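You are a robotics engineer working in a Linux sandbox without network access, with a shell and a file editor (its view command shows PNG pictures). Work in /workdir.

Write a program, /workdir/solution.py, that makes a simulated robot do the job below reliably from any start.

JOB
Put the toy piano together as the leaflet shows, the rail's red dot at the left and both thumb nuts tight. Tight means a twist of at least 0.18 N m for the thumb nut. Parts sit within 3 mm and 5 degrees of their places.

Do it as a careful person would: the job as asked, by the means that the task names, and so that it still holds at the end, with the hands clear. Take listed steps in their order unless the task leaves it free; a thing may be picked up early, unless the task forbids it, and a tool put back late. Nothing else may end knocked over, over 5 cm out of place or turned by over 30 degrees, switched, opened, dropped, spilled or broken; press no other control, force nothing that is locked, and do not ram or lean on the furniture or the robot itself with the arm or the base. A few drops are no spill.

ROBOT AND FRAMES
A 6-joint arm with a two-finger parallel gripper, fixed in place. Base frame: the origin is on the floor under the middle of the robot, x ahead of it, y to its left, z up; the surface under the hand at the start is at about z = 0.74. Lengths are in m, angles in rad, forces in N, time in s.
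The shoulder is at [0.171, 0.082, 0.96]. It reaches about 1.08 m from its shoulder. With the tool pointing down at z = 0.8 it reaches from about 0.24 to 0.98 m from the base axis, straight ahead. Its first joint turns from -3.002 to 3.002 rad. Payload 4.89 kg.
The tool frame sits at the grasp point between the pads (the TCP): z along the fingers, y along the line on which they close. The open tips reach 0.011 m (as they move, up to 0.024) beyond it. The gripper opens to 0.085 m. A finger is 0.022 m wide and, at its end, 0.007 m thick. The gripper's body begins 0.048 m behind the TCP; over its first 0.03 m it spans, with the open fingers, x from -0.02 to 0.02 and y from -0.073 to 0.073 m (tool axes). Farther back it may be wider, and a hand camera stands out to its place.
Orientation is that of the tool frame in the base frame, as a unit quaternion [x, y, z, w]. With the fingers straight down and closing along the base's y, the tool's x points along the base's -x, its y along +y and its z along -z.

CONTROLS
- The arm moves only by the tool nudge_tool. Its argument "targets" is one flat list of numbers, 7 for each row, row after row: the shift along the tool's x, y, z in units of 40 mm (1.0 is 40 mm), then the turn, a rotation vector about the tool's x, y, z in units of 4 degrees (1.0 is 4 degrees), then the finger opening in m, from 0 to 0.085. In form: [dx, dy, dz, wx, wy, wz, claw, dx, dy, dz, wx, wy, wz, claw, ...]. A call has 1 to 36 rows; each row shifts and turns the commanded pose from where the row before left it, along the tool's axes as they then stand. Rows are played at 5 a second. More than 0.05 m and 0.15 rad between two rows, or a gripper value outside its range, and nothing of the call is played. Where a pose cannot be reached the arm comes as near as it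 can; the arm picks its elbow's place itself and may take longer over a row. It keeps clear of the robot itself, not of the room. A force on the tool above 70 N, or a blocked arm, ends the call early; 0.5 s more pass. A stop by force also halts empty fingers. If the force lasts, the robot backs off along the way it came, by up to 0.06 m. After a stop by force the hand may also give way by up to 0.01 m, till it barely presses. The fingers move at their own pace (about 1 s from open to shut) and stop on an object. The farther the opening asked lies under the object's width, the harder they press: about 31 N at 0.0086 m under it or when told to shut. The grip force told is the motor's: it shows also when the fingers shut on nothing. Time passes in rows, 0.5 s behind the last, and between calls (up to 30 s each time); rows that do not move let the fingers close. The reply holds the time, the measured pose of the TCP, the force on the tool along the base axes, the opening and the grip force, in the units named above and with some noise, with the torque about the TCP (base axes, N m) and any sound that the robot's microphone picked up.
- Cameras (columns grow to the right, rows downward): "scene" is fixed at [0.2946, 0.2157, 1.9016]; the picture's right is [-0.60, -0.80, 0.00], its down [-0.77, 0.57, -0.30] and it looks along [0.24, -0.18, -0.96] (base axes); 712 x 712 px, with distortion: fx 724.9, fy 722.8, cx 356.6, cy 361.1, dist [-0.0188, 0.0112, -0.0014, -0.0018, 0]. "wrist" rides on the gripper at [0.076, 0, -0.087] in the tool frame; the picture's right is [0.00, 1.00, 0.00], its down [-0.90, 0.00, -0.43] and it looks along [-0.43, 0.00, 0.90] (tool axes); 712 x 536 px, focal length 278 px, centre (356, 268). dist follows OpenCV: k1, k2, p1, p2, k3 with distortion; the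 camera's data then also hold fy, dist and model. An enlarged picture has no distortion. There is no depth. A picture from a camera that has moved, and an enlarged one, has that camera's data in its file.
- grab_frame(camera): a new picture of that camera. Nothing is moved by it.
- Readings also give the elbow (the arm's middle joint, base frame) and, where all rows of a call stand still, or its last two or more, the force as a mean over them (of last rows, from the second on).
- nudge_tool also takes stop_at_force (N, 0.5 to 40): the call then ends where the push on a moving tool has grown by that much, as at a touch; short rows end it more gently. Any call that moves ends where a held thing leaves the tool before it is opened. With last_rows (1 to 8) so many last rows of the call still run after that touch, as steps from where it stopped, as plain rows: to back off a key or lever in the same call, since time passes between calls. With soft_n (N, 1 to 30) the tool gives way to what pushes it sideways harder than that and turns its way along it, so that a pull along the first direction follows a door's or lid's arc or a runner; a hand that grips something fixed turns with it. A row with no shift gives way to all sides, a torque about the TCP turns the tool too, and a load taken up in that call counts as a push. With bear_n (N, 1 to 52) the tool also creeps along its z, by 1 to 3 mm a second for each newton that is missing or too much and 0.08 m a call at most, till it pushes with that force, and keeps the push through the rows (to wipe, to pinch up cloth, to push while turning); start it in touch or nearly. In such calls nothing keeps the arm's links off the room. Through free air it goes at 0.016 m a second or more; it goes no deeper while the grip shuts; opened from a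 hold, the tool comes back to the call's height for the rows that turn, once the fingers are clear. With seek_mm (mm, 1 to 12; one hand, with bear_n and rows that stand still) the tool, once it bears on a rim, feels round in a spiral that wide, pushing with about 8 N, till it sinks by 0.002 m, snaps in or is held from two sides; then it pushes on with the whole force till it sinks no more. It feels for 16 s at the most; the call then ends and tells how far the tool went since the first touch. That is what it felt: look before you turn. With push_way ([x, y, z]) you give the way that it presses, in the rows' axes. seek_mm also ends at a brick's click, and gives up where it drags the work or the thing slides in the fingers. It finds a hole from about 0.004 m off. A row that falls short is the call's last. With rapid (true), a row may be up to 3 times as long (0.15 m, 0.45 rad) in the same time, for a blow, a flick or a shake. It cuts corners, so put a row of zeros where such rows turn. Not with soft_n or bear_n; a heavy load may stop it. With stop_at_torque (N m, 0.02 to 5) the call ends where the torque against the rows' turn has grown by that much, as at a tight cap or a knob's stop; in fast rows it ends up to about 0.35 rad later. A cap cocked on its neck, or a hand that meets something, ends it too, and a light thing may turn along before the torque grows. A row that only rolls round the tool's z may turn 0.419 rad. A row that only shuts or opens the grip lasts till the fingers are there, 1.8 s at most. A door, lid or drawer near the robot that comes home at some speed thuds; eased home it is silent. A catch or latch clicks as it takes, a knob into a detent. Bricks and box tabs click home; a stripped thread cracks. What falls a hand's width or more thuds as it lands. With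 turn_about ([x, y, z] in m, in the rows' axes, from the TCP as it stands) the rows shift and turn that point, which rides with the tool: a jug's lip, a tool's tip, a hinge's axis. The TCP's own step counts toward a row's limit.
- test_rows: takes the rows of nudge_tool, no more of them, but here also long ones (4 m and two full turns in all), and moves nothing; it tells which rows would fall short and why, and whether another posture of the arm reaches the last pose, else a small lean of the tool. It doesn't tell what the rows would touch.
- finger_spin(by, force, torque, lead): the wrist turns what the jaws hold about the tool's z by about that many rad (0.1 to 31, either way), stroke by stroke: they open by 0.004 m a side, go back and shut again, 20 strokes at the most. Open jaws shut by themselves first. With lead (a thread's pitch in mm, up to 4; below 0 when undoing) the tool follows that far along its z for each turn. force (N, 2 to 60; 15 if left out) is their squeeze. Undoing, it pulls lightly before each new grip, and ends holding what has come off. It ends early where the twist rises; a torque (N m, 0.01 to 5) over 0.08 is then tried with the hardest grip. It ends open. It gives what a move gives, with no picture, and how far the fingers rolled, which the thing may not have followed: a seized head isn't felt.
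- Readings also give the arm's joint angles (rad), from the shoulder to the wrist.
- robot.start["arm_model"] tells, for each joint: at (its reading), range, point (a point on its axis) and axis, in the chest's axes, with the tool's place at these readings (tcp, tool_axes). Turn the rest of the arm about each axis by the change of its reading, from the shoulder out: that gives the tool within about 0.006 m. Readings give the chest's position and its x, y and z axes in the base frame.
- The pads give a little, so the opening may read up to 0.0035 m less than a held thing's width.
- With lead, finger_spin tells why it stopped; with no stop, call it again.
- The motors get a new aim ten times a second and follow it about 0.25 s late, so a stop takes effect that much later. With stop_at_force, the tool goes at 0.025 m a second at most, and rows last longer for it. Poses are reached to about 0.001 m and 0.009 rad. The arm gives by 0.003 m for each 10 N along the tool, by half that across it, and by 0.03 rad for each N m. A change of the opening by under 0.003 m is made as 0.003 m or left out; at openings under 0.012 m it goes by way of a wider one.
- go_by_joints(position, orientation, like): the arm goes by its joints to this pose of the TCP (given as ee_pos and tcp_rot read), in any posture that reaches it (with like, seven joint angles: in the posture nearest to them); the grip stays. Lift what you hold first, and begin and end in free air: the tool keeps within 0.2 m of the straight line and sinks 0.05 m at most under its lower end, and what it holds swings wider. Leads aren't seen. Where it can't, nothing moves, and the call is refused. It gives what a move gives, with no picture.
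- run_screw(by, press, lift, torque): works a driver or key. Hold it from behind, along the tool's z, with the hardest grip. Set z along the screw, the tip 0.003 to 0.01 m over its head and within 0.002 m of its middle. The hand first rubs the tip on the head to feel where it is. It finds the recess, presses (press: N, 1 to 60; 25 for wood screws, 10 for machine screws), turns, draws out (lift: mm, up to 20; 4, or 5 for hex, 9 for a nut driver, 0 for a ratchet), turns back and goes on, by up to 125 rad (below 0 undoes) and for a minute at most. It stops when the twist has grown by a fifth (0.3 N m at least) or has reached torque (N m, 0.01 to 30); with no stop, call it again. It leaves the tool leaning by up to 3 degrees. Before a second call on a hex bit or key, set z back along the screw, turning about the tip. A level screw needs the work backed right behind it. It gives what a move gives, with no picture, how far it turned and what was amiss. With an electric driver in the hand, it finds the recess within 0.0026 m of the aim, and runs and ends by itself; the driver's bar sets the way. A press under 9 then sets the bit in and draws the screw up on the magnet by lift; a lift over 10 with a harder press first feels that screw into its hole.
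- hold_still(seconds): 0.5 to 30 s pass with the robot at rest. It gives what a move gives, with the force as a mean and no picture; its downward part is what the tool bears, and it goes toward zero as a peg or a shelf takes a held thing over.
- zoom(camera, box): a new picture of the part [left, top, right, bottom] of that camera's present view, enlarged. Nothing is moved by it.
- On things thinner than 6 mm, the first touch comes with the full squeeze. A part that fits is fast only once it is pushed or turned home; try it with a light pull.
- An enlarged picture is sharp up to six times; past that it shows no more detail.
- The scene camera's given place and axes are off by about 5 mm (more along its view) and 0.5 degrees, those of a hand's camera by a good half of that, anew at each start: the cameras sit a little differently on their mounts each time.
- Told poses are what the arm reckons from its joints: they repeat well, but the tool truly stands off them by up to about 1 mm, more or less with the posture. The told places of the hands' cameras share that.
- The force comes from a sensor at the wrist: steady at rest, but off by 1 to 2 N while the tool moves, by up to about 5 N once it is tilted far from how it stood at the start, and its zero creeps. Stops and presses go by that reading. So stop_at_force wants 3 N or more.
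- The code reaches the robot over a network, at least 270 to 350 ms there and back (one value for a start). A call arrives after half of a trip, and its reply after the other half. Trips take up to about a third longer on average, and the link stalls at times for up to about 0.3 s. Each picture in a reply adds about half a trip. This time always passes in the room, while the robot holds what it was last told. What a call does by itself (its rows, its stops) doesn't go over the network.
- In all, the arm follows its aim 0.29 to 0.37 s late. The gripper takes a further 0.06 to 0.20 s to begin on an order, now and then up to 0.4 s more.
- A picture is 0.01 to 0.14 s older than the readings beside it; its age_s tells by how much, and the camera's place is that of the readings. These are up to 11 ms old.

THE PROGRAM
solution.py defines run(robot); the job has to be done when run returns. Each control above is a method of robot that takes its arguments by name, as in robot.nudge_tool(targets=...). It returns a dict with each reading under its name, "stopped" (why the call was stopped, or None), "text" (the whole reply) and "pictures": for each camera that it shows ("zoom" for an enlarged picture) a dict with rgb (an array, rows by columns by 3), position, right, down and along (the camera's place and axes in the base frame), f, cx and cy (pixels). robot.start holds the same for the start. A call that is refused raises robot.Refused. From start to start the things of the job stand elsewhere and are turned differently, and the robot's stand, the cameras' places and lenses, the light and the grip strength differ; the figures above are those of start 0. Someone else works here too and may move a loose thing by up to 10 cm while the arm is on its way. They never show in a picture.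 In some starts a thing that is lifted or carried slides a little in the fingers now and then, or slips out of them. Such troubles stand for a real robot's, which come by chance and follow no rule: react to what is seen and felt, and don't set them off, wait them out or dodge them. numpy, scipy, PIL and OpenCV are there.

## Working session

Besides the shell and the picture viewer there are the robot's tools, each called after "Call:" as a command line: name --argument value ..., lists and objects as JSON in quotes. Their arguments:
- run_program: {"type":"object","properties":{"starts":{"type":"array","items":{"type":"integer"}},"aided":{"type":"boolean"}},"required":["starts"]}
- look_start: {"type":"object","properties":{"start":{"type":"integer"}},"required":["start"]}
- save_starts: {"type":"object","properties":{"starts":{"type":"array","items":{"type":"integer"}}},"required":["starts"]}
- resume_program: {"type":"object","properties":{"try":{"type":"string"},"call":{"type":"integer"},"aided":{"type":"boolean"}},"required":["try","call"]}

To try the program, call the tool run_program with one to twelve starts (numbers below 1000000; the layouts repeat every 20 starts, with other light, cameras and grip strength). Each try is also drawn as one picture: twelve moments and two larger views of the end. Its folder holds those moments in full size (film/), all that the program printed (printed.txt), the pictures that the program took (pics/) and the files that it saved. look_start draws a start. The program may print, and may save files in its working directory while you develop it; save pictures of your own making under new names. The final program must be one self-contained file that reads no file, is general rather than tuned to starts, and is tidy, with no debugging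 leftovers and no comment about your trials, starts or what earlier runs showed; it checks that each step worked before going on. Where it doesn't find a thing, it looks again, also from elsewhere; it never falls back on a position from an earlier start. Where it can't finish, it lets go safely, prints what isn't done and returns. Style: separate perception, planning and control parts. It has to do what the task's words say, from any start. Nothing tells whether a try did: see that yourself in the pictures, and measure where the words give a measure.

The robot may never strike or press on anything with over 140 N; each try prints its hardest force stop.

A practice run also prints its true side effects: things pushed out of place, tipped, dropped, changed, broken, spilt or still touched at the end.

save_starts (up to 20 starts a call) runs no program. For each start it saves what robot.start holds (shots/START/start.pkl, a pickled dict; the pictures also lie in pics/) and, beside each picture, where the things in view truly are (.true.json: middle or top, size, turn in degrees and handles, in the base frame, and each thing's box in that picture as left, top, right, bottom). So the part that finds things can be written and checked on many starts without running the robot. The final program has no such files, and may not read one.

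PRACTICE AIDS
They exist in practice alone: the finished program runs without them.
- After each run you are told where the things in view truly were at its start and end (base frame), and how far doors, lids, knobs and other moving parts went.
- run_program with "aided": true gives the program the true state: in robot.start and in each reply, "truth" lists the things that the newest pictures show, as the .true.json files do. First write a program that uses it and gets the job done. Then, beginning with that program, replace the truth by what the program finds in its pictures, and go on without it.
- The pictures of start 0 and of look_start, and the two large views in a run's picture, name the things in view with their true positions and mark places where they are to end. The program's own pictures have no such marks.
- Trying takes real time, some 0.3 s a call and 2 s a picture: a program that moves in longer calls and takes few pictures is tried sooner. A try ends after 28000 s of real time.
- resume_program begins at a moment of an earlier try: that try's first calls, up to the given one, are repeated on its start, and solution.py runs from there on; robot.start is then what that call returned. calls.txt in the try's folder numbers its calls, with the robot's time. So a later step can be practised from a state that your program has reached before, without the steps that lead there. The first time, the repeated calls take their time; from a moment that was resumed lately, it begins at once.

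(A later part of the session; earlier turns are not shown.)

```bash
cd /workdir/dev; cat src/d2_grips.py
```

```text
WHITE_ORDER = [WHITE_KEYS[k] for k in (0, 1, 2, 0, 1, 1, 2, 3)]
STEPS = ([(f"white key {k + 1}", kind, shift((k - 3.5) * KEY_PITCH, PIN_ROW, FELT_TOP)) for k, kind in enumerate(WHITE_ORDER)]
         + [(f"sharp key {k + 1}", "sharp key", shift(gap * KEY_PITCH, PIN_ROW, FELT_TOP))
            for k, gap in enumerate((-3, -2, 0, 1, 2))]
         + [("rail", "rail", shift(0, PIN_ROW, CHEEK_TOP))]
         + [(f"{side} thumb nut", "thumb nut", shift(x, PIN_ROW, RAIL_TOP)) for side, x in (("left", -STUD_X), ("right", STUD_X))]
         + [("music rest", "music rest", shift(0, SLOT_Y, LID_TOP))])


def insertion(kind):
    """How a part goes in: the points to aim; their heights when just clear, to go for, and low enough; its play."""
    if kind in WHITE_KEYS:
        return np.array([(0, 0, 0), (0, -89, 0)]), 19, 13.5, 15, 0.6
    return {"sharp key": (np.array([(0, 0, 0), (0, -51, 0)]), 19, 11.5, 13, 0.5),
            "rail": (np.array([(-STUD_X, 0, 0), (STUD_X, 0, 0)]), 29, 18, 20.5, 0.7),
            "thumb nut": (np.zeros((1, 3)), 15, 2, 9, 0.9),
            "music rest": (np.array([(-55, 0, 0), (55, 0, 0)]), 15, 2, 5, 1.1)}[kind]


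class Bench:
    """What is known of the things on the table."""

    def __init__(self):
        self.case, self.mat, self.stand = None, None, None
        self.loose, self.seated = [], []

    def missing(self, family):
        known = [kind for kind, _ in self.seated] + [body.kind for body in self.loose]
        return family.count - sum(kind in family.kinds for kind in known)

    @property
    def complete(self):
        return not any(self.missing(family) > 0 for family in FAMILIES)

    def seat(self, kind, place):
        return Body(kind, self.case.pose @ place)

    def solids(self, without=()):
        """The things that can hide one another."""
        things = [self.case, *(self.seat(*seated) for seated in self.seated), *self.loose, self.stand]
        return [thing for thing in things if thing and thing not in without]

    def obstacles(self, without=()):
        """All that the hand has to keep clear of. The leaflet leans back from behind the mat and the parts."""
        if self.case is None:
            return []
        ground = (self.mat or self.case).pose
        corners = carry(inverse(ground), np.vstack([body.corners for body in self.solids()]))
        foot = max(SHAPES["mat"].high[1], corners[corners[:, 0] > 0, 1].max()) + 5
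        fixed = [Body("pins", self.case.pose), Body("table", ground), Body("leaflet", ground @ shift(y=foot))]
        return self.solids(without) + fixed + [self.mat] * bool(self.mat)


class Grip:
    """The tool's pose in a part's axes while it holds the part, and the part's width between the pads."""

    def __init__(self, tool, width):
        self.tool, self.width = tool, width

    @classmethod
    def at(cls, tip, closing, approach, width):
        return cls(pose(tip - approach * tip_reach(width), np.c_[np.cross(closing, approach), closing, approach]), width)


def fitting_grips(kind):
    """The grips in which a part can go to its seat, the handiest first."""
    def from_above(tips, closing, width, leans=(0,)):
        return [Grip.at(np.array(tip) + 8 * abs(np.sin(np.radians(lean))) * Z, side * closing,
                        carry(turn(closing, lean), -Z), width) for lean in leans for tip in tips for side in (-1, 1)]

    if kind in WHITE_KEYS:
        return from_above([(0, -77, 6.5), (0, -77, 10.8), (0, -92, 10.8)], X, 22.2, (0, 12, -12))
    if kind == "sharp key":
        return from_above([(0, -30, 13), (0, -30, 20), (0, -48, 20)], X, 10.8, (0, 12, -12))
    if kind == "rail":
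        return [Grip.at(np.array([side * 104, 0, 8.5]), side * Y, carry(turn(Y, side * lean), -Z), 25.8)
                for lean in (38, 48) for side in (1, -1)]
    if kind == "thumb nut":
        return from_above([(0, 0, 5.5)], X, 25.2)[:1]
    return [Grip.at(np.array([-side * 22, 0, 55]), side * Y, carry(turn(Y, side * lean), -Z), 6.0)
            for lean in (0, 12, -12) for side in (1, -1)]


def pinches(kind):
    """Boxes within a part whose two faces across an axis the pads can bear on: (axis, low corner, high corner)."""
    if kind in WHITE_KEYS:
        tail = SHAPES[kind].solids[-1].corners
        left, right = tail[:, 0].min(), tail[:, 0].max()
        return [(0, (-11.1, -108, 0), (11.1, -66, 16.8)), (0, (left, -52, 0), (right, 11.9, 16.8)),
                (2, (-11, -108, 0), (11, -66, 16.8)), (2, (-5.5, -66, 0), (5.5, 0, 16.8))]
    if kind == "sharp key":
        return [(0, (-5.4, -63, 0), (5.4, -15, 27.8)), (1, (-5.4, -63.4, 0), (5.4, 11.9, 16.8))]
    if kind == "rail":
        return [(1, (-118, -12.9, 0), (118, 12.9, 13.8))]
    if kind == "thumb nut":
        return [(0, (-12.6, -3.5, 4.5), (12.6, 3.5, 15.5))]
    return [(1, (-55, -3, 20), (55, 3, 70))]


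def stances(kind):
    """The part's axes that may point up when it is set down, the most useful first."""
    return [Z] + {"sharp key": [X, -X], "thumb nut": [Y, -Y]}.get(kind, [Y] * (kind in WHITE_KEYS))


def alike(body):
    """The body in each pose in which it is just the same."""
    angles = range(0, 360, 30) if body.kind == "thumb nut" else [0]
    return [Body(body.kind, body.pose @ turn(Z, angle)) for angle in angles]


def turning_grips(kind, ups):
    """Grips that keep the pads off the ground whichever of the part's directions in ups points up, the best first."""
    shape, ranked = SHAPES[kind], []
    for axis, low, high in pinches(kind):
        closing, low, high = np.eye(3)[axis], np.array(low), np.array(high)
        if np.abs(ups @ closing).max() > 0.35:
            continue

        def spread_over(margin, spacing):
            counts = np.minimum(30, (high - low + 2 * margin) / spacing).astype(int) + 1
            lines = [np.linspace(a - margin, b + margin, count) for a, b, count in zip(low, high, counts)]
            lines[axis] = [(low[axis] + high[axis]) / 2]
            return box(*lines)

        face, width = spread_over(0, 1.0), (high - low)[axis]
        area = np.prod(high - low) / width
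        for angle in range(0, 360, 9):
            approach = carry(turn(closing, angle), np.roll(closing, 1))
            steepness, aside = (ups @ -approach).min(), np.cross(closing, approach)
            if steepness < 0.57:
                continue
            tips = spread_over(6, 0.7)
            dip = 11 * np.abs(ups @ aside) + (width / 2 + 7) * np.abs(ups @ closing)
            tips = tips[(tips @ ups.T - dip > (shape.corners @ ups.T).min(axis=0) + 2).all(axis=1)]
            behind, beside = ((tips @ way)[:, None] - face @ way for way in (approach, aside))
            covered = (behind > 0) & (behind < 30) & (np.abs(beside) < 11)
            share = covered.mean(axis=1)
            off_middle = np.linalg.norm(covered @ face / np.maximum(covered.sum(axis=1), 1)[:, None] - shape.middle, axis=1)
            off_pad = np.abs((beside * covered).sum(axis=1)) / np.maximum(covered.sum(axis=1), 1)
            score = np.minimum(share * area, 160) / 160 + steepness - off_middle / 150 - off_pad / 100
            score[share * area < min(30, area / 2)] = -np.inf
            sections = np.floor((tips - shape.middle)[:, (high - low).argmax()] / 5 + 0.5)
            for section in np.unique(sections[np.isfinite(score)]):
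                best = np.where(sections == section, score, -np.inf).argmax()
                ranked += [(score[best], Grip.at(tips[best], side * closing, approach, width)) for side in (1, -1)]
    return [grip for _, grip in sorted(ranked, key=operator.itemgetter(0), reverse=True)]


class Plan:
    """How to take a part, and where to put it down if it can't go straight to its seat."""

    def __init__(self, body, grip, tool, opening):
        self.body, self.grip, self.tool, self.opening, self.spot = body, grip, tool, opening, None


class Planner:
    """Chooses grips and places that are within reach and leave the hand room."""

    STAND_OFF, GREATEST_DROP = 55.0, 13.5

    def __init__(self, router, bench):
        self.router, self.bench = router, bench

    def approach(self, body, grip, obstacles, roll=0):
        """The widest way for the hand to come to the grip or leave it, leaning sideways by roll, or None."""
        tips = shift(z=tip_reach(grip.width) - 3)
        tool = body.pose @ grip.tool @ tips @ turn(X, roll) @ inverse(tips)
        way = [tool @ shift(z=-back) for back in (0, 10, 25, self.STAND_OFF)]
        if tool[2, 2] > -0.5 or self.router.room(tool, grip.width, obstacles, enough=1.5) < 1.2:
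            return None
        if not all(self.router.reaches(place, obstacles) for place in way[::3]):
            return None
        for margin in (9, 6, 4):
            opening = min(FULL_OPENING, grip.width + 2 * margin)
            if all(self.router.room(place, opening, [body, *obstacles], enough=2) >= 2 for place in way):
                return Plan(body, grip, tool, opening)
        return None

    def release_height(self, seat, load, width):
        """How far over its seat a held part has to be let go for the opening fingers to stay clear of the piano."""
        obstacles = self.bench.obstacles()
        for height in np.arange(0, 14, 0.5):
            tool = raised(seat.pose @ inverse(load), height)
            if min(self.router.room(tool, opening, obstacles, enough=1) for opening in (width, width + 5)) > 0.7:
                return height
        return np.inf

    def can_seat(self, seat, load, width):
        tool, obstacles = seat.pose @ inverse(load), self.bench.obstacles()
        return (all(self.router.reaches(raised(tool, height), obstacles) for height in (0, 45))
                and self.release_height(seat, load, width) <= self.GREATEST_DROP)

    def straight_to(self, seat, part, obstacles, rolls):
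        """A plan that takes the part to its seat in one grip, or None."""
        for grip, roll in itertools.product(fitting_grips(part.kind) * (part.kind == seat.kind), rolls):
            bodies = [body for body in alike(part) if abs((body.pose @ grip.tool)[2, 1]) < 0.3]
            plan = first(self.approach(body, grip, obstacles, roll) for body in self.handiest(bodies, grip))
            if plan and self.can_seat(seat, inverse(grip.tool), grip.width):
                return plan
        return None

    def handiest(self, bodies, grip):
        """The poses in the order of how plainly the camera sees the part, and how little the wrist has to turn."""
        def awkwardness(body):
            tool = body.pose @ grip.tool
            eye, outward = carry(tool @ shift(z=-self.STAND_OFF), CAMERA_MOUNT[:3, 3]), unit(tool[:3, 3] * (1, 1, 0))
            hidden = np.any([other.hides(eye, carry(body.pose, body.shape.points[::8]), 0)
                             for other in self.bench.solids() if other.kind != body.kind], axis=0).mean()
            return 8 * hidden + 4 * abs(tool[2, 1]) + tool[:3, 0] @ outward / 4

        return sorted(bodies, key=awkwardness)

    def by_way_of_table(self, seat, part, obstacles, rolls):
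        """A plan that sets the part down in the open, upright or nearer to upright, or None."""
        for up in stances(part.kind):
            for body in sorted(alike(part), key=lambda body: abs(body.pose[2, 0]))[:6]:
                if up[2] == 0 and body.pose[2, :3] @ up > 0.7:
                    continue
                for grip, roll in itertools.product(turning_grips(body.kind, np.array([body.pose[2, :3], up])), rolls):
                    plan = self.approach(body, grip, obstacles, roll)
                    if plan:
                        plan.spot = self.free_spot(seat, body, grip, up, obstacles)
                        if plan.spot:
                            return plan
        return None

    def free_spot(self, seat, body, grip, up, obstacles):
        """The part standing on the bare table before the mat, where that grip can leave it, or None."""
        mat = self.bench.mat
        level = pose(axes=Rotation.align_vectors([Z], [body.pose[:3, :3] @ up])[0].as_matrix() @ body.pose[:3, :3])
        places = carry(mat.pose, box(range(-330, 331, 55), (-190, -240), [-MAT_THICKNESS]))
        standing = [thing for thing in obstacles if thing.kind != "table"]
        middle = (body.middle + 2 * self.bench.case.middle) / 3
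        for place in sorted(places, key=lambda place: np.linalg.norm(place - middle)):
            for angle in (0, 45, -45, 90, -90, 135, -135, 180):
                spot = Body(body.kind, pose(place) @ turn(Z, angle) @ level @ pose(-body.shape.middle))
                spot.pose = raised(spot.pose, place[2] - spot.corners[:, 2].min())
                if clearance(spot, standing, 30) >= 30 and self.approach(spot, grip, obstacles):
                    if seat is None or up[2] == 0 or seat.kind != spot.kind or self.straight_to(seat, spot, obstacles, [0]):
                        return spot
        return None

    def resting_place(self, body, grip):
        """Where a part that is held in that grip can be left, or None."""
        if body.kind == "music rest" and self.bench.stand:
            return Body(body.kind, self.bench.stand.pose)
        up = max(np.vstack([np.eye(3), -np.eye(3)]), key=lambda axis: body.pose[2, :3] @ axis)
        return self.free_spot(None, body, grip, up, self.bench.obstacles())

    def next_move(self, seat):
        """The loose part to take next for a seat and the plan for it, or None."""
        parts = sorted((part for part in self.bench.loose if part.kind == seat.kind),
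                       key=lambda part: np.linalg.norm(part.middle - seat.middle) + 150 * doubtful(part))
        parts = parts or [part for part in self.bench.loose if part.kind in family_of(seat.kind).kinds and part.pose[2, 2] < 0.7]
        for rolls, way, part in itertools.product(([0], [9, -9]), (self.straight_to, self.by_way_of_table), parts):
            plan = way(seat, part, self.bench.obstacles(without=[part]), rolls)
            if plan:
                return part, plan
        for part in parts:
            beside = [other for other in self.bench.loose if other is not part and other.kind != "music rest"]
            for other in sorted(beside, key=lambda other: gap(part, other, 60)):
                plan = gap(part, other, 60) < 45 and self.by_way_of_table(
                    None, other, self.bench.obstacles(without=[other]), [0, 9, -9])
                if plan:
                    return other, plan
        return None
```

```bash
cd /workdir/dev; cat src/e_control.py src/d1_routes.py
```

```text
# =============================================================================
# Control: the arm, the fingers and the hand's camera.
# =============================================================================

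class Setback(Exception):
    """A step didn't go as planned."""


class Arm:
    """Plays poses as rows of nudge_tool and keeps the latest readings."""

    ROW_SHIFT, ROW_TURN, ROW_ROLL, CALL_ROWS = 46.0, 8.0, 22.0, 36

    def __init__(self, robot):
        self.robot = robot
        self.claw, self.hold, self.lens, self.offset = FULL_OPENING, None, Lens(), np.eye(4)
        self.read(robot.start)

    def call(self, control, **arguments):
        try:
            return getattr(self.robot, control)(**arguments)
        except self.robot.Refused as refusal:
            raise Setback(f"{control} was refused: {refusal}") from refusal

    def read(self, reply):
        self.reading = pose(1000 * np.array(reply["ee_pos"]), Rotation.from_quat(reply["tcp_rot"]).as_matrix())
        self.tool = self.reading @ self.offset
        self.joints = np.array(reply["joint angles"])
        self.opening = 1000 * reply["grip_width"]
        self.force, self.torque = np.array(reply["force"]), np.array(reply["torque"])
        self.stopped = reply["stopped"]
        if self.hold is not None and self.opening < self.hold - 2:
            self.hold = None
            raise Setback("the part slipped out of the fingers")

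    def play(self, poses, claws=None, **options):
        """One row for each pose. Tells whether all rows ran."""
        claws = [self.claw] * len(poses) if claws is None else claws
        rows = [np.r_[difference(a, b) / (40, 40, 40, 4, 4, 4), claw / 1000]
                for a, b, claw in zip([self.tool] + poses, poses, claws)]
        self.claw = claws[-1]
        for start in range(0, len(rows), self.CALL_ROWS):
            targets = np.ravel(rows[start:start + self.CALL_ROWS]).tolist()
            self.read(self.call("nudge_tool", targets=targets, **options))
            if self.stopped:
                return False
        return True

    def paced(self, start, leg, pace):
        """Rows along a leg that speed up and slow down, at up to pace times the longest row."""
        poses = [start] + leg
        steps = np.array([difference(a, b) for a, b in zip(poses, leg)])
        effort = np.maximum(np.linalg.norm(steps[:, :3], axis=1) / self.ROW_SHIFT,
                            np.linalg.norm(steps[:, 3:], axis=1) / self.ROW_TURN) / pace
        done = np.r_[0, np.cumsum(effort + 1e-9)]
        if done[-1] < 1e-3:
            return []
        for count in itertools.count(1):
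            speeds = np.minimum(1, 0.35 * np.minimum(np.arange(count) + 1, count - np.arange(count)))
            if speeds.sum() >= done[-1]:
                break
        places = np.interp(np.cumsum(speeds) / speeds.sum() * done[-1], done, np.arange(len(done)))
        indices = np.minimum(places.astype(int), len(leg) - 1)
        return [poses[k] @ step((place - k) * steps[k]) for k, place in zip(indices, places)]

    def travel(self, legs, pace=1.0, claw=None):
        """Follows the legs; the fingers go to claw once the first leg is behind."""
        rows, claws, start = [], [], self.tool
        for leg in legs:
            rows += self.paced(start, leg, pace)
            claws += [self.claw if claw is None or leg is legs[0] else claw] * (len(rows) - len(claws))
            start = leg[-1]
        if claw is not None and abs(claw - self.claw) > 1:
            waits = max(0, 5 - claws.count(claw))
            rows, claws = rows + [start] * waits, claws + [claw] * waits
        return self.play(rows, claws) if rows else True

    def move(self, target, pace=1.0):
        return self.travel([between(self.tool, target, 8)], pace)

    def settle(self, target, tolerance, points=((0, 0, 0),), tries=4):
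        """Corrects the pose until the points, given in the tool's axes, are within tolerance of their level places."""
        for _ in range(tries):
            errors = (carry(self.tool, points) - carry(target, points)) * (1, 1, 0.5)
            if np.linalg.norm(errors, axis=1).max() < tolerance:
                return True
            self.move(target)
        return False

    def feel(self, target, force, stride):
        """Goes straight to the target in short rows. Tells whether it got there without meeting that force."""
        size = difference(self.tool, target)
        count = int(max(np.linalg.norm(size[:3]) / stride, np.linalg.norm(size[3:]) / 2)) + 1
        return self.play(between(self.tool, target, count), stop_at_force=force)

    def grip(self, opening):
        self.hold = None
        self.play([self.tool], [np.clip(opening, 0, FULL_OPENING)])

    def grasp(self, width):
        """Squeezes a thing of that width. Tells whether the fingers stopped on it."""
        self.grip(width - 9)
        self.hold = self.opening if width - 4.5 < self.opening < width + 2 else None
        return self.hold is not None

    def strokes(self, count, sweep, shut, wide, torque):
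        """Rolls forward with the fingers shut and back with them wide, count times, or till the twist reaches torque."""
        angles = np.linspace(0, sweep, int(sweep / self.ROW_ROLL) + 2)
        stroke = [(angle, shut) for angle in angles] + [(angle, wide) for angle in angles[::-1]]
        angles, claws = zip(*(stroke * count)[:-len(angles)])
        return self.play([self.tool @ turn(Z, angle) for angle in angles], claws, stop_at_torque=torque)

    def tighten(self, sweep, pitch, torque):
        """One stroke that ends with open fingers. Tells whether the twist rose to torque."""
        self.read(self.call("finger_spin", by=float(np.radians(sweep)), lead=pitch, torque=torque))
        self.claw = self.opening
        return "torque asked" in (self.stopped or "")

    def photograph(self, region=None, opening=None):
        """A view from the hand's camera. From here on the tool's pose is reckoned from that view's."""
        if region is None:
            picture = self.call("grab_frame", camera="wrist")["pictures"]["wrist"]
        else:
            picture = self.call("zoom", camera="wrist", box=[round(edge) for edge in region])["pictures"]["zoom"]
        view = View(picture, self.opening if opening is None else opening, self.lens)
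        self.offset, self.tool = inverse(self.reading) @ view.tool, view.tool
        return view


# =============================================================================
# Planning: reach, clearance, routes and grips.
# =============================================================================

class Kinematics:
    """The arm's joint model, as the robot tells it."""

    MARGIN = np.array([0.1, 0.1, 0.0, 0.25, 0.1, 0.1, 0.02])

    def __init__(self, start):
        model, chest = start["arm_model"], np.array(start["chest position"])
        self.rest = np.array(model["at"])
        self.points = 1000 * (np.array(model["point"]) + chest)
        self.axes = np.array(model["axis"], float)
        self.tool = pose(1000 * (model["tcp"] + chest), nearest_rotation(np.array(model["tool_axes"]).T))
        self.lowest, self.highest = np.array(model["range"]).T + [self.MARGIN, -self.MARGIN]

    def forward(self, joints):
        """The tool's pose and every joint's point and axis."""
        turns = Rotation.from_rotvec(self.axes * (joints - self.rest)[:, None]).as_matrix()
        chain, points, axes = np.eye(4), [], []
        for point, axis, rotation in zip(self.points, self.axes, turns):
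            points.append(carry(chain, point))
            axes.append(chain[:3, :3] @ axis)
            chain = chain @ pose(point - rotation @ point, rotation)
        return chain @ self.tool, np.array(points), np.array(axes)

    def bearing(self, position):
        return heading(position - self.points[0])

    def solve(self, tool, near=None):
        """Joint angles for a tool pose, or None. With near, the wrist's roll stays on that side of its stops."""
        joints = self.rest.copy() if near is None else near.copy()
        if near is None:
            swing = wrapped(self.bearing(tool[:3, 3]) - self.bearing(self.tool[:3, 3]))
            roll = heading(tool[:3, 1]) - heading(self.tool[:3, 1])
            joints[[0, 6]] += np.radians([swing, wrapped(swing - roll)])
        for _ in range(25):
            reached, points, axes = self.forward(joints)
            twist = Rotation.from_matrix(tool[:3, :3] @ reached[:3, :3].T).as_rotvec()
            error = np.r_[(tool[:3, 3] - reached[:3, 3]) / 400, twist]
            if np.abs(error).max() < 1e-3:
                if near is None:
                    joints[6] = np.radians(wrapped(np.degrees(joints[6])))
                return joints if ((joints >= self.lowest) & (joints <= self.highest)).all() else None
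            jacobian = np.hstack([np.cross(axes, reached[:3, 3] - points) / 400, axes]).T
            change = jacobian.T @ np.linalg.solve(jacobian @ jacobian.T + 1e-3 * np.eye(6), error)
            joints += change / max(1, np.abs(change).max() / 0.5)
        return None

    def wrist(self, joints):
        """Points along the wrist's links."""
        points = self.forward(joints)[1]
        over_tool = points[6] + 100 * unit(points[6] - self.forward(joints)[0][:3, 3])
        chain = [points[4] + 150 * unit(points[3] - points[4]), points[4], points[5], over_tool]
        return np.vstack([np.linspace(a, b, 4) for a, b in zip(chain, chain[1:])])


def gap(a, b, enough):
    """The distance between two bodies, negative where they overlap; at most enough."""
    least = enough
    for one, other in ((a, b), (b, a)):
        points = carry(inverse(other.pose) @ one.pose, one.shape.points)
        points = points[((points > other.shape.low - least) & (points < other.shape.high + least)).all(axis=1)]
        if len(points):
            least = min(least, other.shape.distance(points).min())
    return least


def clearance(body, obstacles, enough):
    least = enough
    for obstacle in obstacles:
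        if np.linalg.norm(body.middle - obstacle.middle) < body.shape.radius + obstacle.shape.radius + enough:
            least = min(least, gap(body, obstacle, enough))
    return least


def between(start, end, count):
    """Poses on the straight way from start, which is left out, to end."""
    twist = difference(start, end)[3:]
    return [pose(start[:3, 3] + t * (end[:3, 3] - start[:3, 3]), (start @ step(np.r_[0, 0, 0, t * twist]))[:3, :3])
            for t in np.arange(1, count + 1) / count]


def raised(tool, height):
    return shift(z=height) @ tool


def hanging(position, facing, lean=0.0):
    """The tool pointing down, its camera looking toward the heading facing; lean swings the fingers that way."""
    return pose(position) @ turn(Z, facing) @ turn(Y, 180 - lean)


class Router:
    """Finds the lowest way up, across and down that the joints allow and that keeps clear of things."""

    ROOM = 10.0
    WRIST_RADIUS = 62.0

    def __init__(self, kinematics):
        self.kinematics = kinematics

    def room(self, tool, opening, obstacles, load=None, enough=ROOM):
        """Clearance of the hand and of its load: a body whose pose is in the tool's axes."""
        least = clearance(hand_at(tool, opening), obstacles, enough)
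        if load is not None:
            least = min(least, clearance(Body(load.kind, tool @ load.pose, load.shape), obstacles, enough))
        return least

    def wrist_clear(self, joints, obstacles):
        points = self.kinematics.wrist(joints)
        return all(obstacle.distance(points).min() > self.WRIST_RADIUS for obstacle in obstacles)

    def reaches(self, tool, obstacles):
        joints = self.kinematics.solve(tool)
        return joints is not None and self.wrist_clear(joints, obstacles)

    def across(self, start, end, roll):
        """Poses from start to end, the wrist rolling evenly by about roll degrees."""
        bearing = self.kinematics.bearing
        swing = wrapped(bearing(end[:3, 3]) - bearing(start[:3, 3]))
        unturned = pose(end[:3, 3], (turn(Z, roll - swing) @ end)[:3, :3])
        size = difference(start, unturned)
        count = int(max(np.linalg.norm(size[:3]) / 15, np.linalg.norm(size[3:]) / 5, abs(swing - roll) / 5)) + 1
        poses = []
        for k, tool in enumerate(between(start, unturned, count), 1):
            yaw = wrapped(bearing(tool[:3, 3]) - bearing(start[:3, 3])) - roll * k / count
            poses.append(pose(tool[:3, 3], (turn(Z, yaw) @ tool)[:3, :3]))
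        return poses

    def route(self, start, joints, end, opening, obstacles, load=None):
        """Legs (lists of poses) from start to end, or None."""
        goal = self.kinematics.solve(end)
        if goal is None:
            return None
        roll = np.degrees(goal[6] - joints[6])
        low = min(start[2, 3], end[2, 3])
        for level in low + np.array([0, 15, 30, 45, 65, 90, 120, 160, 210, 270]):
            top_start, top_end = (raised(tool, max(0, level - tool[2, 3])) for tool in (start, end))
            crossing = self.across(top_start, top_end, roll)
            if any(self.room(tool, opening, obstacles, load) < self.ROOM for tool in crossing[:-1]):
                continue
            legs = [between(start, top_start, 8), crossing, between(top_end, end, 8)]
            if self.followable(legs, joints, obstacles):
                return legs
        return None

    def followable(self, legs, joints, obstacles):
        joints = np.clip(joints, self.kinematics.lowest, self.kinematics.highest)
        for tool in itertools.chain(legs[0][-1:], legs[1][1::2], legs[2][-1:]):
            joints = self.kinematics.solve(tool, joints)
            if joints is None or not self.wrist_clear(joints, obstacles):
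                return False
        return True


AIM_ROW = 165
CLEAR_VIEW = (136, 0, 576, 331)


def aimed(point, distance, facing, lean):
    """The tool pose from which the point shows in the middle of the picture's part that the fingers leave clear."""
    tool = hanging((0, 0, 0), facing, lean)
    sight = (tool @ CAMERA_MOUNT)[:3, :3] @ unit(np.array([0, AIM_ROW - CAMERA_CENTRE[1], CAMERA_FOCAL]))
    return pose(point - distance * sight - carry(tool, CAMERA_MOUNT[:3, 3])) @ tool


def framing(tool, points):
    """The region to enlarge so that the points fill the picture."""
    local = carry(inverse(tool @ CAMERA_MOUNT), points)
    pixels = local[:, :2] / np.maximum(local[:, 2:], 1) * CAMERA_FOCAL + CAMERA_CENTRE
    whole = 2 * CAMERA_CENTRE
    low, high = np.clip([pixels.min(axis=0) - 18, pixels.max(axis=0) + 18], 0, whole)
    size = whole * max(*((high - low) / whole), 1 / 6)
    corner = np.clip((low + high - size) / 2, 0, whole - size)
    return np.r_[corner, corner + size]
```

```bash
cd /workdir/dev; cat src/f_job.py
```

```text
class Carrier:
    """Takes the hand, and the part in it, about the bench."""

    def __init__(self, robot):
        self.arm, self.router = Arm(robot), Router(Kinematics(robot.start))
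        self.bench, self.load, self.width = Bench(), None, None

    @property
    def held(self):
        """The load where it is now."""
        return Body(self.load.kind, self.arm.tool @ self.load.pose)

    def try_to_go(self, target, claw=None):
        """Tells whether there was a route."""
        arm = self.arm
        opening = self.width if self.load else max(arm.opening, claw or 0)
        legs = self.router.route(arm.tool, arm.joints, target, opening, self.bench.obstacles(), self.load)
        if legs and not arm.travel(legs, 0.7 if self.load else 1.0, claw):
            raise Setback(f"stopped on the way: {arm.stopped}")
        return bool(legs)

    def go(self, target, claw=None):
        if not self.try_to_go(target, claw):
            raise Setback("there is no route")

    def photograph(self, points):
        """An enlarged view of the points."""
        return self.arm.photograph(framing(self.arm.tool, points), self.width)

    def view_from_afar(self, point, distance, facing, lean):
        """Brings the camera to bear on a point, that way or else from the robot's side. Tells whether it could."""
        outward, obstacles = self.router.kinematics.bearing(point), self.bench.obstacles()
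        ways = ((facing, lean), (facing + 20, lean), (outward, 8), (outward, 18), (outward, 30))
        tools = (aimed(point, distance + farther, *way) for way in ways for farther in (0, 45, 90))
        return any(self.router.room(tool, FULL_OPENING, obstacles, enough=25) >= 25
                   and self.try_to_go(tool, FULL_OPENING) for tool in tools)

    def views_around(self, points, distance, ways):
        """Enlarged views of the points from each way (degrees aside from the player's side, lean) that is open."""
        middle, facing = (points.min(axis=0) + points.max(axis=0)) / 2, heading(self.bench.case.pose[:3, 1])
        views = [self.photograph(points) for aside, lean in ways
                 if self.view_from_afar(middle, distance, facing + aside, lean)]
        if not views:
            raise Setback("the camera can't be brought to bear")
        return views


# =============================================================================
# The job: looking for the parts, fitting them, and what to do after a setback.
# =============================================================================

class Scout:
    """Looks for things and keeps the bench up to date."""

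    STATIONS = [(x, y, 0) for y, xs in ((-230, (-390, -130, 130, 390)), (-80, (480, 240, -240, -480)),
                                        (70, (-390, -190, 190, 390))) for x in xs]
    THREE_SIDES = ((0, 0), (-60, 28), (60, 28))

    def __init__(self, carrier):
        self.carrier, self.arm, self.bench = carrier, carrier.arm, carrier.bench
        self.survey_ways = itertools.cycle(((0, -5), (45, 8), (-45, 8)))

    def spot_case(self):
        """The case as seen from high up, or None."""
        views = []
        for bearing in (-25, -70, 20, 65):
            if self.carrier.view_from_afar(carry(turn(Z, bearing), (650, 0, TABLE_HEIGHT)), 600, bearing, -5):
                views.append(self.arm.photograph())
                case = find_case(views)
                if case:
                    return case
        return None

    def find_piano(self):
        """Measures the case, and the lens with it, from five sides."""
        bench = self.bench
        for attempt in range(3):
            if attempt or bench.case is None:
                bench.case = self.spot_case() or bench.case
            if bench.case:
                views = self.carrier.views_around(bench.case.corners, 280, ((0, 5), (-65, 10), (0, 28), (65, 10), (0, -17)))
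                bench.case = calibrate(bench.case, views, bench.solids()[1:], self.arm.lens)
                note("case", merit(bench.case, views, bench.solids()[1:]), difference(np.eye(4), self.arm.lens.offset))
                if merit(bench.case, views, bench.solids()[1:]) > LIKELY:
                    return
        raise Setback("the piano's case wasn't found")

    def survey(self):
        """Looks over the whole bench for the loose parts, each time from another side, and closely at doubtful ones."""
        bench, views = self.bench, []
        aside, lean = next(self.survey_ways)
        for station in carry(bench.case.pose, self.STATIONS):
            if self.carrier.view_from_afar(station, 330, heading(bench.case.pose[:3, 1]) + aside, lean):
                views.append(self.arm.photograph(CLEAR_VIEW))
        bench.mat = bench.mat or find_mat(views, bench.case)
        self.update(list(bench.loose), Chart(bench.case.pose, (-580, 580), (-340, 170), 1.5), views)
        for body in list(bench.loose):
            if body in bench.loose and doubtful(body):
                self.inspect(body.middle, 45)
        bench.stand = bench.stand or first(stand for body in bench.loose for stand in with_stand(body))

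    def inspect(self, point, radius):
        """Looks closely, from three sides, at what lies within radius of a point."""
        bench = self.bench
        ground = bench.case.pose @ pose(carry(inverse(bench.case.pose), point) * (1, 1, 0))
        near = [body for body in bench.loose if np.linalg.norm((body.middle - point)[:2]) < radius]
        scene = np.vstack([carry(ground, prism(ring(0, 0, radius + 30), [10], 2))] + [body.corners for body in near])
        views = self.carrier.views_around(scene, 160 + radius, self.THREE_SIDES)
        self.update(near, Chart(ground, (-radius - 70, radius + 70), (-radius - 70, radius + 70), 1.5), views)

    def update(self, bodies, chart, views):
        """Checks the known bodies against the views, then searches the chart for the missing and the doubtful."""
        bench, doubts = self.bench, []
        for body in bodies:
            bench.loose.remove(body)
            near = best_views(body.middle, views, bench.solids(), 3)
            seen = recheck(body, near, bench.solids()) if near else body
            if seen:
                (doubts if doubtful(seen) else bench.loose).append(seen)
        for family in FAMILIES:
            count = bench.missing(family)
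            if count > 0:
                others = bench.solids(without=[bench.stand] * ("music rest" in family.kinds))
                believed = [body for body in doubts if body.kind in family.kinds]
                found = find_parts(family, count, chart, views, bench.mat, others, believed)
                bench.loose += found
                note("found", len(found), "of", count, *[(b.kind[:5], b.worth, carry(inverse(bench.case.pose), b.middle).round(), b.pose[2, :3]) for b in found if count < 2 or doubtful(b)])

    def look_at_seat(self, seat):
        """The part at a seat as it is seen from here or, in doubt, from three sides more; None if it isn't seen."""
        views, solids = [self.carrier.photograph(seat.corners)], self.bench.solids()
        found = find_at_seat(seat, views, solids)
        note("  check", found and (found.worth, difference(seat.pose, found.pose)))
        if found is None or not is_home(found, seat):
            views += self.carrier.views_around(seat.corners, 200, self.THREE_SIDES)
            found = find_at_seat(seat, views, solids)
            note("  check again", found and (found.worth, difference(seat.pose, found.pose)))
        return found


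class Fitter:
    """Takes parts and puts them in their places."""

    THREAD_PITCH, NUT_TORQUE = 1.0, 0.28
    AIMS = ((0, 0), (0, 0), (0, 0), (1, 0), (-1, 0), (0, 1), (0, -1), (0, 0), (2, 0), (-2, 0), (0, 2), (0, -2))

    def __init__(self, carrier):
        self.carrier, self.arm, self.bench = carrier, carrier.arm, carrier.bench
        self.planner = Planner(carrier.router, self.bench)
        self.scene = None

    def fetch(self, seat):
        """Ends holding a part for the seat. Keeps in scene the place where it last dealt with a part."""
        for _ in range(8):
            self.scene = None
            move = self.planner.next_move(seat)
            if move is None:
                raise Setback(f"there is no {seat.kind} that can be taken")
            part, plan = move
            self.scene = part.middle
            self.carrier.go(plan.tool @ shift(z=-Planner.STAND_OFF), plan.opening)
            view = self.carrier.photograph(part.corners)
            self.bench.loose.remove(part)
            seen = recheck(part, [view], self.bench.solids())
            note("seen", seen and (seen.kind, seen.worth, difference(part.pose, seen.pose)), plan.spot and plan.spot.pose[2, :3], plan.opening - plan.grip.width)
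            if seen is None:
                raise Setback(f"the {part.kind} isn't where it was")
            same = min(alike(seen), key=lambda body: np.abs(difference(plan.body.pose, body.pose)[3:]).max())
            if not agree(same, plan.body, 10):
                self.bench.loose.append(seen)
                continue
            self.take(same, plan.grip, same.pose @ inverse(plan.body.pose) @ plan.tool)
            if plan.spot is None:
                return
            self.set_down(plan.spot)
        raise Setback(f"couldn't get hold of a {seat.kind}")

    def take(self, body, grip, tool):
        arm, carrier = self.arm, self.carrier
        arm.move(tool @ shift(z=-22), 0.6)
        arm.settle(tool @ shift(z=-22), 0.9)
        views, solids = [carrier.photograph(body.corners)], self.bench.solids()
        still = fit(body, views, solids, (1.5, 1.5, 0.5, 0.5, 0.5, 1), 5)
        note("  still", merit(still, views, solids), difference(body.pose, still.pose))
        if merit(still, views, solids) < 0.4:
            raise Setback(f"the {body.kind} has been moved")
        if not arm.feel(tool, 8, 5):
            arm.move(arm.tool @ shift(z=-40), 0.5)
            raise Setback("the fingers met something")
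        arm.settle(tool, 0.9)
        off = difference(tool, arm.tool) * (1, 0, 1, 0, 1, 0)
        if not arm.grasp(grip.width):
            note("take", off, arm.opening - grip.width, arm.force)
            arm.grip(arm.opening + 10)
            arm.move(arm.tool @ shift(z=-40), 0.5)
            raise Setback("the grip failed")
        note("take", off, arm.opening - grip.width, arm.force)
        carrier.load, carrier.width = Body(body.kind, inverse(grip.tool @ step(off))), grip.width
        if not arm.move(raised(arm.tool, 25), 0.3):
            raise Setback(f"stopped on lifting: {arm.stopped}")

    def measure_load(self):
        """Finds how the load sits in the hand. Gives the view, which shows what is around the load too."""
        carrier = self.carrier
        view = carrier.photograph(np.vstack([carrier.held.corners + offset for offset in box((-25, 25), (-25, 25), (-20, 0))]))
        held, solids = carrier.held, self.bench.solids()
        pads = self.arm.tool @ shift(z=tip_reach(carrier.width) - 3)
        found = search(held, [view], solids, (2.5, 0.5, 1.5, 1.5, 3, 1), pads)
        note("  held", found.worth, difference(pads, found.pose @ inverse(held.pose) @ pads), self.arm.force)
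        if found.worth < LIKELY:
            found = search(held, [view], solids, (6, 0.5, 5, 2, 12, 1), pads, 24)
            note("  held again", found.worth, difference(pads, found.pose @ inverse(held.pose) @ pads))
        if found.worth < 0.4:
            raise Setback(f"the {held.kind} isn't seen in the hand")
        carrier.load = Body(held.kind, inverse(self.arm.tool) @ found.pose)
        return view

    def measure_case(self, view):
        """Finds where the case stands now, from the view or, if that shows too little, from higher up."""
        carrier, bench = self.carrier, self.bench
        others = [carrier.held, *bench.solids()[1:]]
        case = fit(bench.case, [view], others, (1.5, 1.5, 0.3, 0.02, 0.02, 0.3), 4)
        note("  case", merit(case, [view], others), difference(bench.case.pose, case.pose))
        if merit(case, [view], others) < LIKELY:
            self.arm.move(raised(self.arm.tool, 55), 0.5)
            view, others = self.arm.photograph(None, carrier.width), [carrier.held, *bench.solids()[1:]]
            case = search(bench.case, [view], others, (2.5, 2.5, 0.3, 0.02, 0.02, 0.7), pose(bench.case.middle), 6)
            note("  case again", case.worth, difference(bench.case.pose, case.pose))
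            if case.worth < 0.35:
                raise Setback("the case isn't where it was")
        bench.case = case

    def let_go(self, margin):
        """Opens the fingers by margin a side and draws them back."""
        arm, carrier = self.arm, self.carrier
        self.scene = carrier.held.middle
        arm.grip(carrier.width + 2 * margin)
        carrier.load = carrier.width = None
        arm.move(arm.tool @ shift(z=-45), 0.4)

    def set_down(self, spot, measured=True):
        """Leaves the load in the pose of spot, and sees how it has come to lie."""
        arm, carrier = self.arm, self.carrier
        carrier.go(raised(spot.pose @ inverse(carrier.load.pose), 25))
        if measured:
            self.measure_load()
        tool = spot.pose @ inverse(carrier.load.pose)
        touched = not (arm.feel(raised(tool, 6), 4, 4) and arm.feel(raised(tool, -2), 4, 1))
        note("  down", touched, difference(spot.pose, carrier.held.pose), arm.force)
        self.let_go(5)
        seen = recheck(spot, [carrier.photograph(spot.corners)], self.bench.solids())
        note("  lies", seen and (seen.kind, seen.worth, difference(spot.pose, seen.pose)))
        if seen is None:
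            raise Setback(f"the {spot.kind} didn't stay as it was put down")
        self.bench.loose.append(seen)

    def put_aside(self):
        """Frees the hand: at a free spot if there is one, else on whatever is below."""
        arm, carrier = self.arm, self.carrier
        spot = self.planner.resting_place(carrier.held, Grip(inverse(carrier.load.pose), carrier.width))
        if spot and carrier.try_to_go(raised(spot.pose @ inverse(carrier.load.pose), 25)):
            self.set_down(spot, measured=False)
        else:
            arm.feel(raised(arm.tool, -400), 4, 4)
            self.let_go(5)

    def lower_into(self, place):
        """Lowers the load onto its pins or into its slot, trying anew whenever it lands on an edge."""
        arm, carrier, bench = self.arm, self.carrier, self.bench
        holes, entry, goal, enough, play = insertion(carrier.load.kind)

        def over(height, aside=(0, 0)):
            return bench.case.pose @ place @ shift(*(play * np.array(aside)), height) @ inverse(carrier.load.pose)

        carrier.go(over(entry + 12))
        for attempt, aside in enumerate(self.AIMS):
            if attempt % 2 == 0:
                self.measure_case(self.measure_load())
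            if arm.tool[2, 3] > over(entry + 5)[2, 3]:
                arm.move(over(entry + 12), 0.5)
                arm.feel(over(entry, aside), 6, 4)
            n = CALLS[0]
            ok = arm.settle(over(entry, aside), 0.5, carry(carrier.load.pose, holes), 8)
            free = arm.feel(over(goal, aside), 5, 2)
            note("  low", ok, CALLS[0] - n, free, carry(inverse(bench.case.pose @ place) @ carrier.held.pose, holes) - holes, arm.force, arm.torque)
            if carry(inverse(bench.case.pose @ place) @ carrier.held.pose, holes)[:, 2].max() < enough:
                return
            arm.move(over(entry + 1, aside), 0.3)
        raise Setback(f"the {carrier.load.kind} doesn't go in")

    def screw_down(self, place):
        """Lets go of the nut on its stud, runs it down in light strokes that spare the piano's back, and tightens it."""
        arm, carrier = self.arm, self.carrier
        seat, grip = self.bench.case.pose @ place, fitting_grips("thumb nut")[0]
        height, middle = difference(seat, carrier.held.pose)[2], -10 * np.sign(place[0, 3])
        self.scene, carrier.load, carrier.width = carrier.held.middle, None, None

        def open_at(roll):
            tool = raised(seat @ grip.tool, max(0, height)) @ turn(Z, roll)
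            arm.grip(grip.width + 6)
            arm.move(tool)
            arm.settle(tool, 0.7, tries=2)

        for _ in range(20):
            open_at(middle - 30)
            ran_free = arm.strokes(4, 60, grip.width - 3, grip.width + 6.5, 0.13)
            note("  strokes", ran_free, height, difference(seat @ grip.tool, arm.tool), arm.opening, arm.force, arm.torque * 100)
            height -= self.THREAD_PITCH * (4 if ran_free else 2) / 6
            if not ran_free:
                open_at(middle - 15)
                tight = arm.tighten(28, self.THREAD_PITCH, self.NUT_TORQUE)
                note("  tighten", tight, difference(seat @ grip.tool, arm.tool), arm.stopped)
                if tight:
                    arm.move(raised(seat @ grip.tool, 45), 0.4)
                    return
        open_at(0)
        arm.move(raised(seat @ grip.tool, 45), 0.4)
        raise Setback("the thumb nut doesn't get tight")


class Job:
    """The leaflet's steps in their order, each one checked and, after a setback, tried again."""

    TRIES = 6

    def __init__(self, robot):
        self.carrier = Carrier(robot)
        self.arm, self.bench = self.carrier.arm, self.carrier.bench
        self.scout, self.fitter = Scout(self.carrier), Fitter(self.carrier)

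    def take_stock(self, surveys):
        self.scout.find_piano()
        for _ in range(surveys):
            self.scout.survey()
            if self.bench.complete:
                return

    def fit_part(self, kind, place):
        bench, fitter = self.bench, self.fitter
        fitter.fetch(bench.seat(kind, raised(place, 12 * (kind == "thumb nut"))))
        fitter.lower_into(place)
        if kind == "thumb nut":
            fitter.screw_down(place)
        else:
            fitter.let_go(2.5)
        seat = bench.seat(kind, place)
        found = self.scout.look_at_seat(seat)
        if found is None or not is_home(found, seat):
            bench.loose += [found] * bool(found)
            raise Setback(f"the {kind} isn't home")
        bench.seated.append((kind, place))

    def free_hand(self):
        """Puts down what is held. Tells where a part was last dealt with, if anywhere."""
        carrier = self.carrier
        if carrier.load and self.arm.hold is None:
            self.fitter.scene, carrier.load, carrier.width = carrier.held.middle, None, None
        self.arm.move(raised(self.arm.tool, 40), 0.4)
        if carrier.load:
            self.fitter.put_aside()
        return self.fitter.scene

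    def recover(self, thoroughly):
        scene = self.free_hand()
        if scene is not None:
            self.scout.inspect(scene, 110)
        if scene is None or thoroughly or not self.bench.complete:
            self.take_stock(1)

    def carry_out(self, kind, place):
        """Tells whether the step was done."""
        for attempt in range(self.TRIES):
            try:
                if attempt:
                    self.recover(thoroughly=attempt % 3 == 0)
                self.fit_part(kind, place)
                return True
            except Setback as setback:
                print(f"Setback with the {kind}: {setback}")
                note("SETBACK", setback)
        return False

    def withdraw(self):
        self.free_hand()
        self.arm.move(raised(self.arm.tool, 60), 0.6)


def run(robot):
    job = Job(robot)
    try:
        job.take_stock(2)
        dump(job.carrier, "survey")
        for _, kind, place in STEPS:
            note("==", _)
            if not job.carry_out(kind, place):
                break
            dump(job.carrier, len(job.bench.seated))
        job.withdraw()
    except Setback as setback:
        print(f"Gave up: {setback}")
    left = [name for name, _, _ in STEPS[len(job.bench.seated):]]
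    print("Not done: " + ", ".join(left) if left else "The piano is put together.")
```

```bash
cd /workdir/dev; cat src/c1_fitting.py
```

```text
# =============================================================================
# Perception: fitting the models' edges to pictures from the hand's camera.
# =============================================================================

class Lens:
    """How the true camera stands off the told one."""

    def __init__(self):
        self.offset = np.eye(4)


class View:
    """One picture, with the camera's pose and the hand that took it."""

    def __init__(self, picture, opening, lens):
        self.rgb, self.lens = picture["rgb"], lens
        axes = nearest_rotation(np.c_[picture["right"], picture["down"], picture["along"]])
        self.told = pose(1000 * np.array(picture["position"]), axes)
        self.focal, self.centre = picture["f"], np.array([picture["cx"], picture["cy"]]) - 0.5
        self.tool = self.told @ inverse(CAMERA_MOUNT)
        self.hand = hand_at(self.tool, opening, with_camera=False)

    @property
    def pose(self):
        return self.told @ self.lens.offset

    @property
    def eye(self):
        return self.pose[:3, 3]

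    def project(self, points):
        local = carry(inverse(self.pose), points)
        return local[..., :2] / np.maximum(local[..., 2:], 1) * self.focal + self.centre

    def pixel_size(self, point):
        return max(10, (point - self.eye) @ self.pose[:3, 2]) / self.focal

    def shows(self, points, obstacles=()):
        """Whether the points lie inside the picture and behind neither the hand nor an obstacle."""
        pixels = self.project(points)
        shown = ((pixels > 3) & (pixels < np.array(self.rgb.shape[1::-1]) - 4)).all(axis=-1)
        for body, margin in [(self.hand, 0.4)] + [(body, 0.3) for body in obstacles]:
            if shown.any():
                shown[shown] = ~body.hides(self.eye, points[shown], margin)
        return shown

    def colours(self, points, blur=0.6):
        """RGB at a 2-d array of points, smoothed over blur pixels."""
        pixels = np.clip(self.project(points), 0, np.array(self.rgb.shape[1::-1]) - 1).astype(np.float32)
        margin = int(3 * blur) + 2
        low = np.maximum(pixels.min(axis=(0, 1)).astype(int) - margin, 0)
        high = pixels.max(axis=(0, 1)).astype(int) + margin
        patch = cv2.GaussianBlur(self.rgb[low[1]:high[1], low[0]:high[0]].astype(np.float32), (0, 0), blur)
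        return cv2.remap(patch, pixels - low.astype(np.float32), None, cv2.INTER_LINEAR)


class Trace:
    """How sharply a picture changes across each visible edge point of a body, within reach on either side."""

    STEPS = 16

    def __init__(self, body, view, others, reach):
        shape, axes = body.shape, body.pose[:3, :3]
        points, along = carry(body.pose, shape.points), shape.along @ axes.T
        normals, sight = shape.normals @ axes.T, unit(points - view.eye)
        across = np.cross(sight, along)
        facing, crease = np.einsum("nij,nj->ni", normals, -sight), (normals[:, 0] * normals[:, 1]).sum(axis=1)
        blunt = (crease > 0.8) & (crease < 0.999) & (facing.min(axis=1) > 0)
        seen = (facing.max(axis=1) > 0.15) & ~blunt & (np.linalg.norm(across, axis=1) > 0.2)
        if seen.any():
            seen[seen] = view.shows(points[seen], others)
        if seen.any():
            seen[seen] = ~body.hides(view.eye, points[seen] + 0.2 * normals[seen].sum(axis=1), 0.05)
        self.view, self.seen = view, seen
        self.points, self.across = points[seen], unit(across[seen])
        self.pixel = view.pixel_size(np.mean(self.points, axis=0) if seen.any() else body.middle)
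        self.stride = max(reach / self.STEPS, self.pixel / 2)
        self.offsets = self.stride * np.arange(-self.STEPS, self.STEPS + 1)
        self.strength, self.weights = np.zeros((seen.sum(), len(self.offsets))), np.ones(seen.sum())
        if seen.any():
            self.measure(along[seen])
            self.weigh()

    def weigh(self):
        """Points on edges that run in a rare direction count for more."""
        flat = unit(self.across @ self.view.pose[:3, :2])
        samples = unit(ring(0, 0, 1, 36)[:18])
        likeness = (flat @ samples.T) ** 16
        crowd = (likeness @ likeness.sum(axis=0)) / likeness.sum(axis=1)
        self.weights = 1 / (crowd + 8)
        self.weights /= self.weights.mean()

    def measure(self, along):
        width = max(self.stride, self.pixel)
        half = round(width / self.stride)
        offsets = self.stride * np.arange(-self.STEPS - 4 * half, self.STEPS + 4 * half + 1)
        line = self.points[:, None] + offsets[:, None] * self.across[:, None]
        lines = np.vstack([line + k * max(0.6, width) * along[:, None] for k in (-1, 0, 1)])
        colours = self.view.colours(lines, 0.6 * width / self.pixel).reshape(3, *line.shape).mean(axis=0)
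        change = np.linalg.norm(colours[:, 2 * half:] - colours[:, :-2 * half], axis=2)
        beside = np.minimum(change[:, 6 * half:], change[:, :-6 * half])
        ridge = np.maximum(0, change[:, 3 * half:-3 * half] - beside)
        contrast = ridge / (colours[:, 4 * half:-4 * half].mean(axis=2) + 60)
        tallest = cv2.dilate(contrast, np.ones((1, 6 * half + 1)))
        self.strength = (contrast / (tallest + 1e-6)) ** 2 * tallest / (tallest + 0.06)

    def leverage(self, frame):
        """How far each point moves across its edge for a step, in the frame's axes."""
        arms = np.radians(np.cross(self.points - frame[:3, 3], self.across))
        return np.hstack([self.across @ frame[:3, :3], arms @ frame[:3, :3]])

    def at(self, moves):
        """The strength that each point (last axis) meets when it is moved."""
        column = np.rint(moves / self.stride).astype(int) + self.STEPS
        inside = (column >= 0) & (column <= 2 * self.STEPS)
        return self.strength[np.arange(len(self.points)), np.clip(column, 0, 2 * self.STEPS)] * inside * self.weights

    def pull(self, moves, width):
        """Where the edges within about width (in strides) draw the moved points, and how firmly."""
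        weights = self.strength * np.exp(-0.5 * ((self.offsets - moves[:, None]) / (width * self.stride)) ** 2)
        total = weights.sum(axis=1)
        firmness = self.weights * weights.max(axis=1, initial=0) ** 2 / (2 * self.stride + 0.3) ** 2
        return weights @ self.offsets / (total + 1e-9), firmness


def best_step(traces, levers, spread, reach):
    """The step that lays the most points on edges, by a random search that closes in."""
    random = np.random.default_rng(0)
    count = max(1, sum(len(lever) for lever in levers))
    information = sum(lever.T @ lever for lever in levers) / count / (reach / 2.5) ** 2 + np.diag(spread ** -2.0)
    mean, covariance = np.zeros(len(spread)), np.linalg.inv(information)
    for size in (1500, 500, 300, 200):
        steps = np.vstack([mean, random.multivariate_normal(mean, covariance, size)])
        score = sum(trace.at(steps @ lever.T).sum(axis=1) for trace, lever in zip(traces, levers)) / count
        best = steps[np.argsort(0.004 * ((steps / spread) ** 2).sum(axis=1) - score)[:12]]
        mean, covariance = best[0], 0.6 * np.cov(best.T) + 0.1 * covariance
    return mean


def settled_step(traces, levers, spread, start, wanted):
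    """The least-squares step near start; what the pictures leave open stays near the step wanted."""
    for width in (3, 2.5, 2, 2, 1.5, 1.5, 1.5):
        matrix, vector = np.diag(spread ** -2.0), wanted / spread ** 2
        for trace, lever in zip(traces, levers):
            goal, firmness = trace.pull(lever @ start, width)
            matrix, vector = matrix + lever.T * firmness @ lever, vector + lever.T * firmness @ goal
        start = np.linalg.solve(matrix, vector)
    return start


def fit(body, views, others, spread, reach, frame=None):
    """The body, moved to where its edges lie in the views.

    spread is how far it may be off along and about the axes of frame; reach is how far to look for edges.
    """
    frame = pose(body.middle) if frame is None else frame
    spread, moved, searching = np.array(spread, float), np.eye(4), True
    while True:
        guess = Body(body.kind, frame @ moved @ inverse(frame) @ body.pose, body.shape)
        traces = [Trace(guess, view, others, reach) for view in views]
        levers = [trace.leverage(frame @ moved) for trace in traces]
        start = best_step(traces, levers, spread, reach) if searching else np.zeros(6)
        moved = moved @ step(settled_step(traces, levers, spread, start, difference(moved, np.eye(4))))
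        if not searching and reach < max(2.0, 8 * min(trace.pixel for trace in traces)):
            return Body(body.kind, frame @ moved @ inverse(frame) @ body.pose, body.shape)
        reach, searching = reach / 2.5, reach > 12 and searching


def support(body, views, others):
    """The mean edge strength along the body's visible edges, and the share of its edge points that were seen."""
    traces = [Trace(body, view, others, 3.0) for view in views]
    middle = Trace.STEPS
    strengths = np.concatenate([trace.weights * trace.strength[:, middle - 1:middle + 2].max(axis=1) for trace in traces])
    return strengths.sum() / (len(strengths) + 5), np.any([trace.seen for trace in traces], axis=0).mean()


def spots_agree(body, views, others):
    """From -1 to 1: how well the body's visible spots show in the views."""
    votes = []
    for view, (poor, rich, normal) in itertools.product(views, body.shape.spots):
        points = carry(body.pose, [poor, rich])
        if body.pose[:3, :3] @ normal @ unit(view.eye - points[0]) > 0.25 and view.shows(points, others).all():
            blue = view.colours(points[None], max(0.4, 0.6 / view.pixel_size(points[0])))[0, :, 2]
            votes.append(np.clip(6 * (blue[1] - blue[0]) / (blue[1] + 20) - 1, -1, 1))
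    return np.mean(votes) if votes else 0.0


def merit(body, views, others):
    """How well the views bear out that the body lies just there: about 0.7 if so, under 0.4 if not."""
    strength, share = support(body, views, others)
    return strength * min(1, share / 0.15) + 0.08 * spots_agree(body, views, others)


def search(body, views, others, spread, frame, tries=10):
    """The best of several fits from scattered guesses. The nearer of two like fits wins."""
    random, spread = np.random.default_rng(0), np.array(spread, float)

    def attempt(start, scale, reach):
        guess = Body(body.kind, frame @ step(start) @ inverse(frame) @ body.pose, body.shape)
        found = fit(guess, views, others, scale * spread, reach, frame @ step(start))
        moved = difference(frame, found.pose @ inverse(body.pose) @ frame)
        found.worth = merit(found, views, others)
        return found.worth - 0.006 * ((moved / spread) ** 2).sum() - 0.03 * (scale > 0.2), moved, found

    score = operator.itemgetter(0)
    best = max([attempt(np.zeros(6), 0.2, 3)]
               + [attempt(k / tries * spread * random.normal(size=6), 1, 8) for k in range(tries)], key=score)
    best = max([best] + [attempt(best[1] + 0.3 * spread * random.normal(size=6), 0.5, 5) for _ in range(tries // 2)],
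               key=score)
    return best[2]


def calibrate(case, views, others, lens):
    """Fits the case's pose and the lens together, from views with the camera turned different ways."""
    case = fit(case, views, others, (12, 12, 6, 0.1, 0.1, 4), 30)
    spread = np.array([10, 10, 10, 0.05, 0.05, 3, 4, 4, 6, 0.6, 0.6, 0.6])
    for reach in (24, 18, 14, 10, 7, 5, 3, 3):
        frame = pose(case.middle)
        traces = [Trace(case, view, others, reach) for view in views]
        levers = [np.hstack([trace.leverage(frame), -trace.leverage(trace.view.pose)]) for trace in traces]
        upright = np.r_[0, 0, 0, np.degrees(np.cross(case.pose[:3, 2], Z))]
        change = settled_step(traces, levers, spread, np.zeros(12), np.r_[upright, difference(lens.offset, np.eye(4))])
        case = Body("case", frame @ step(change[:6]) @ inverse(frame) @ case.pose)
        lens.offset = lens.offset @ step(change[6:])
    return case
```

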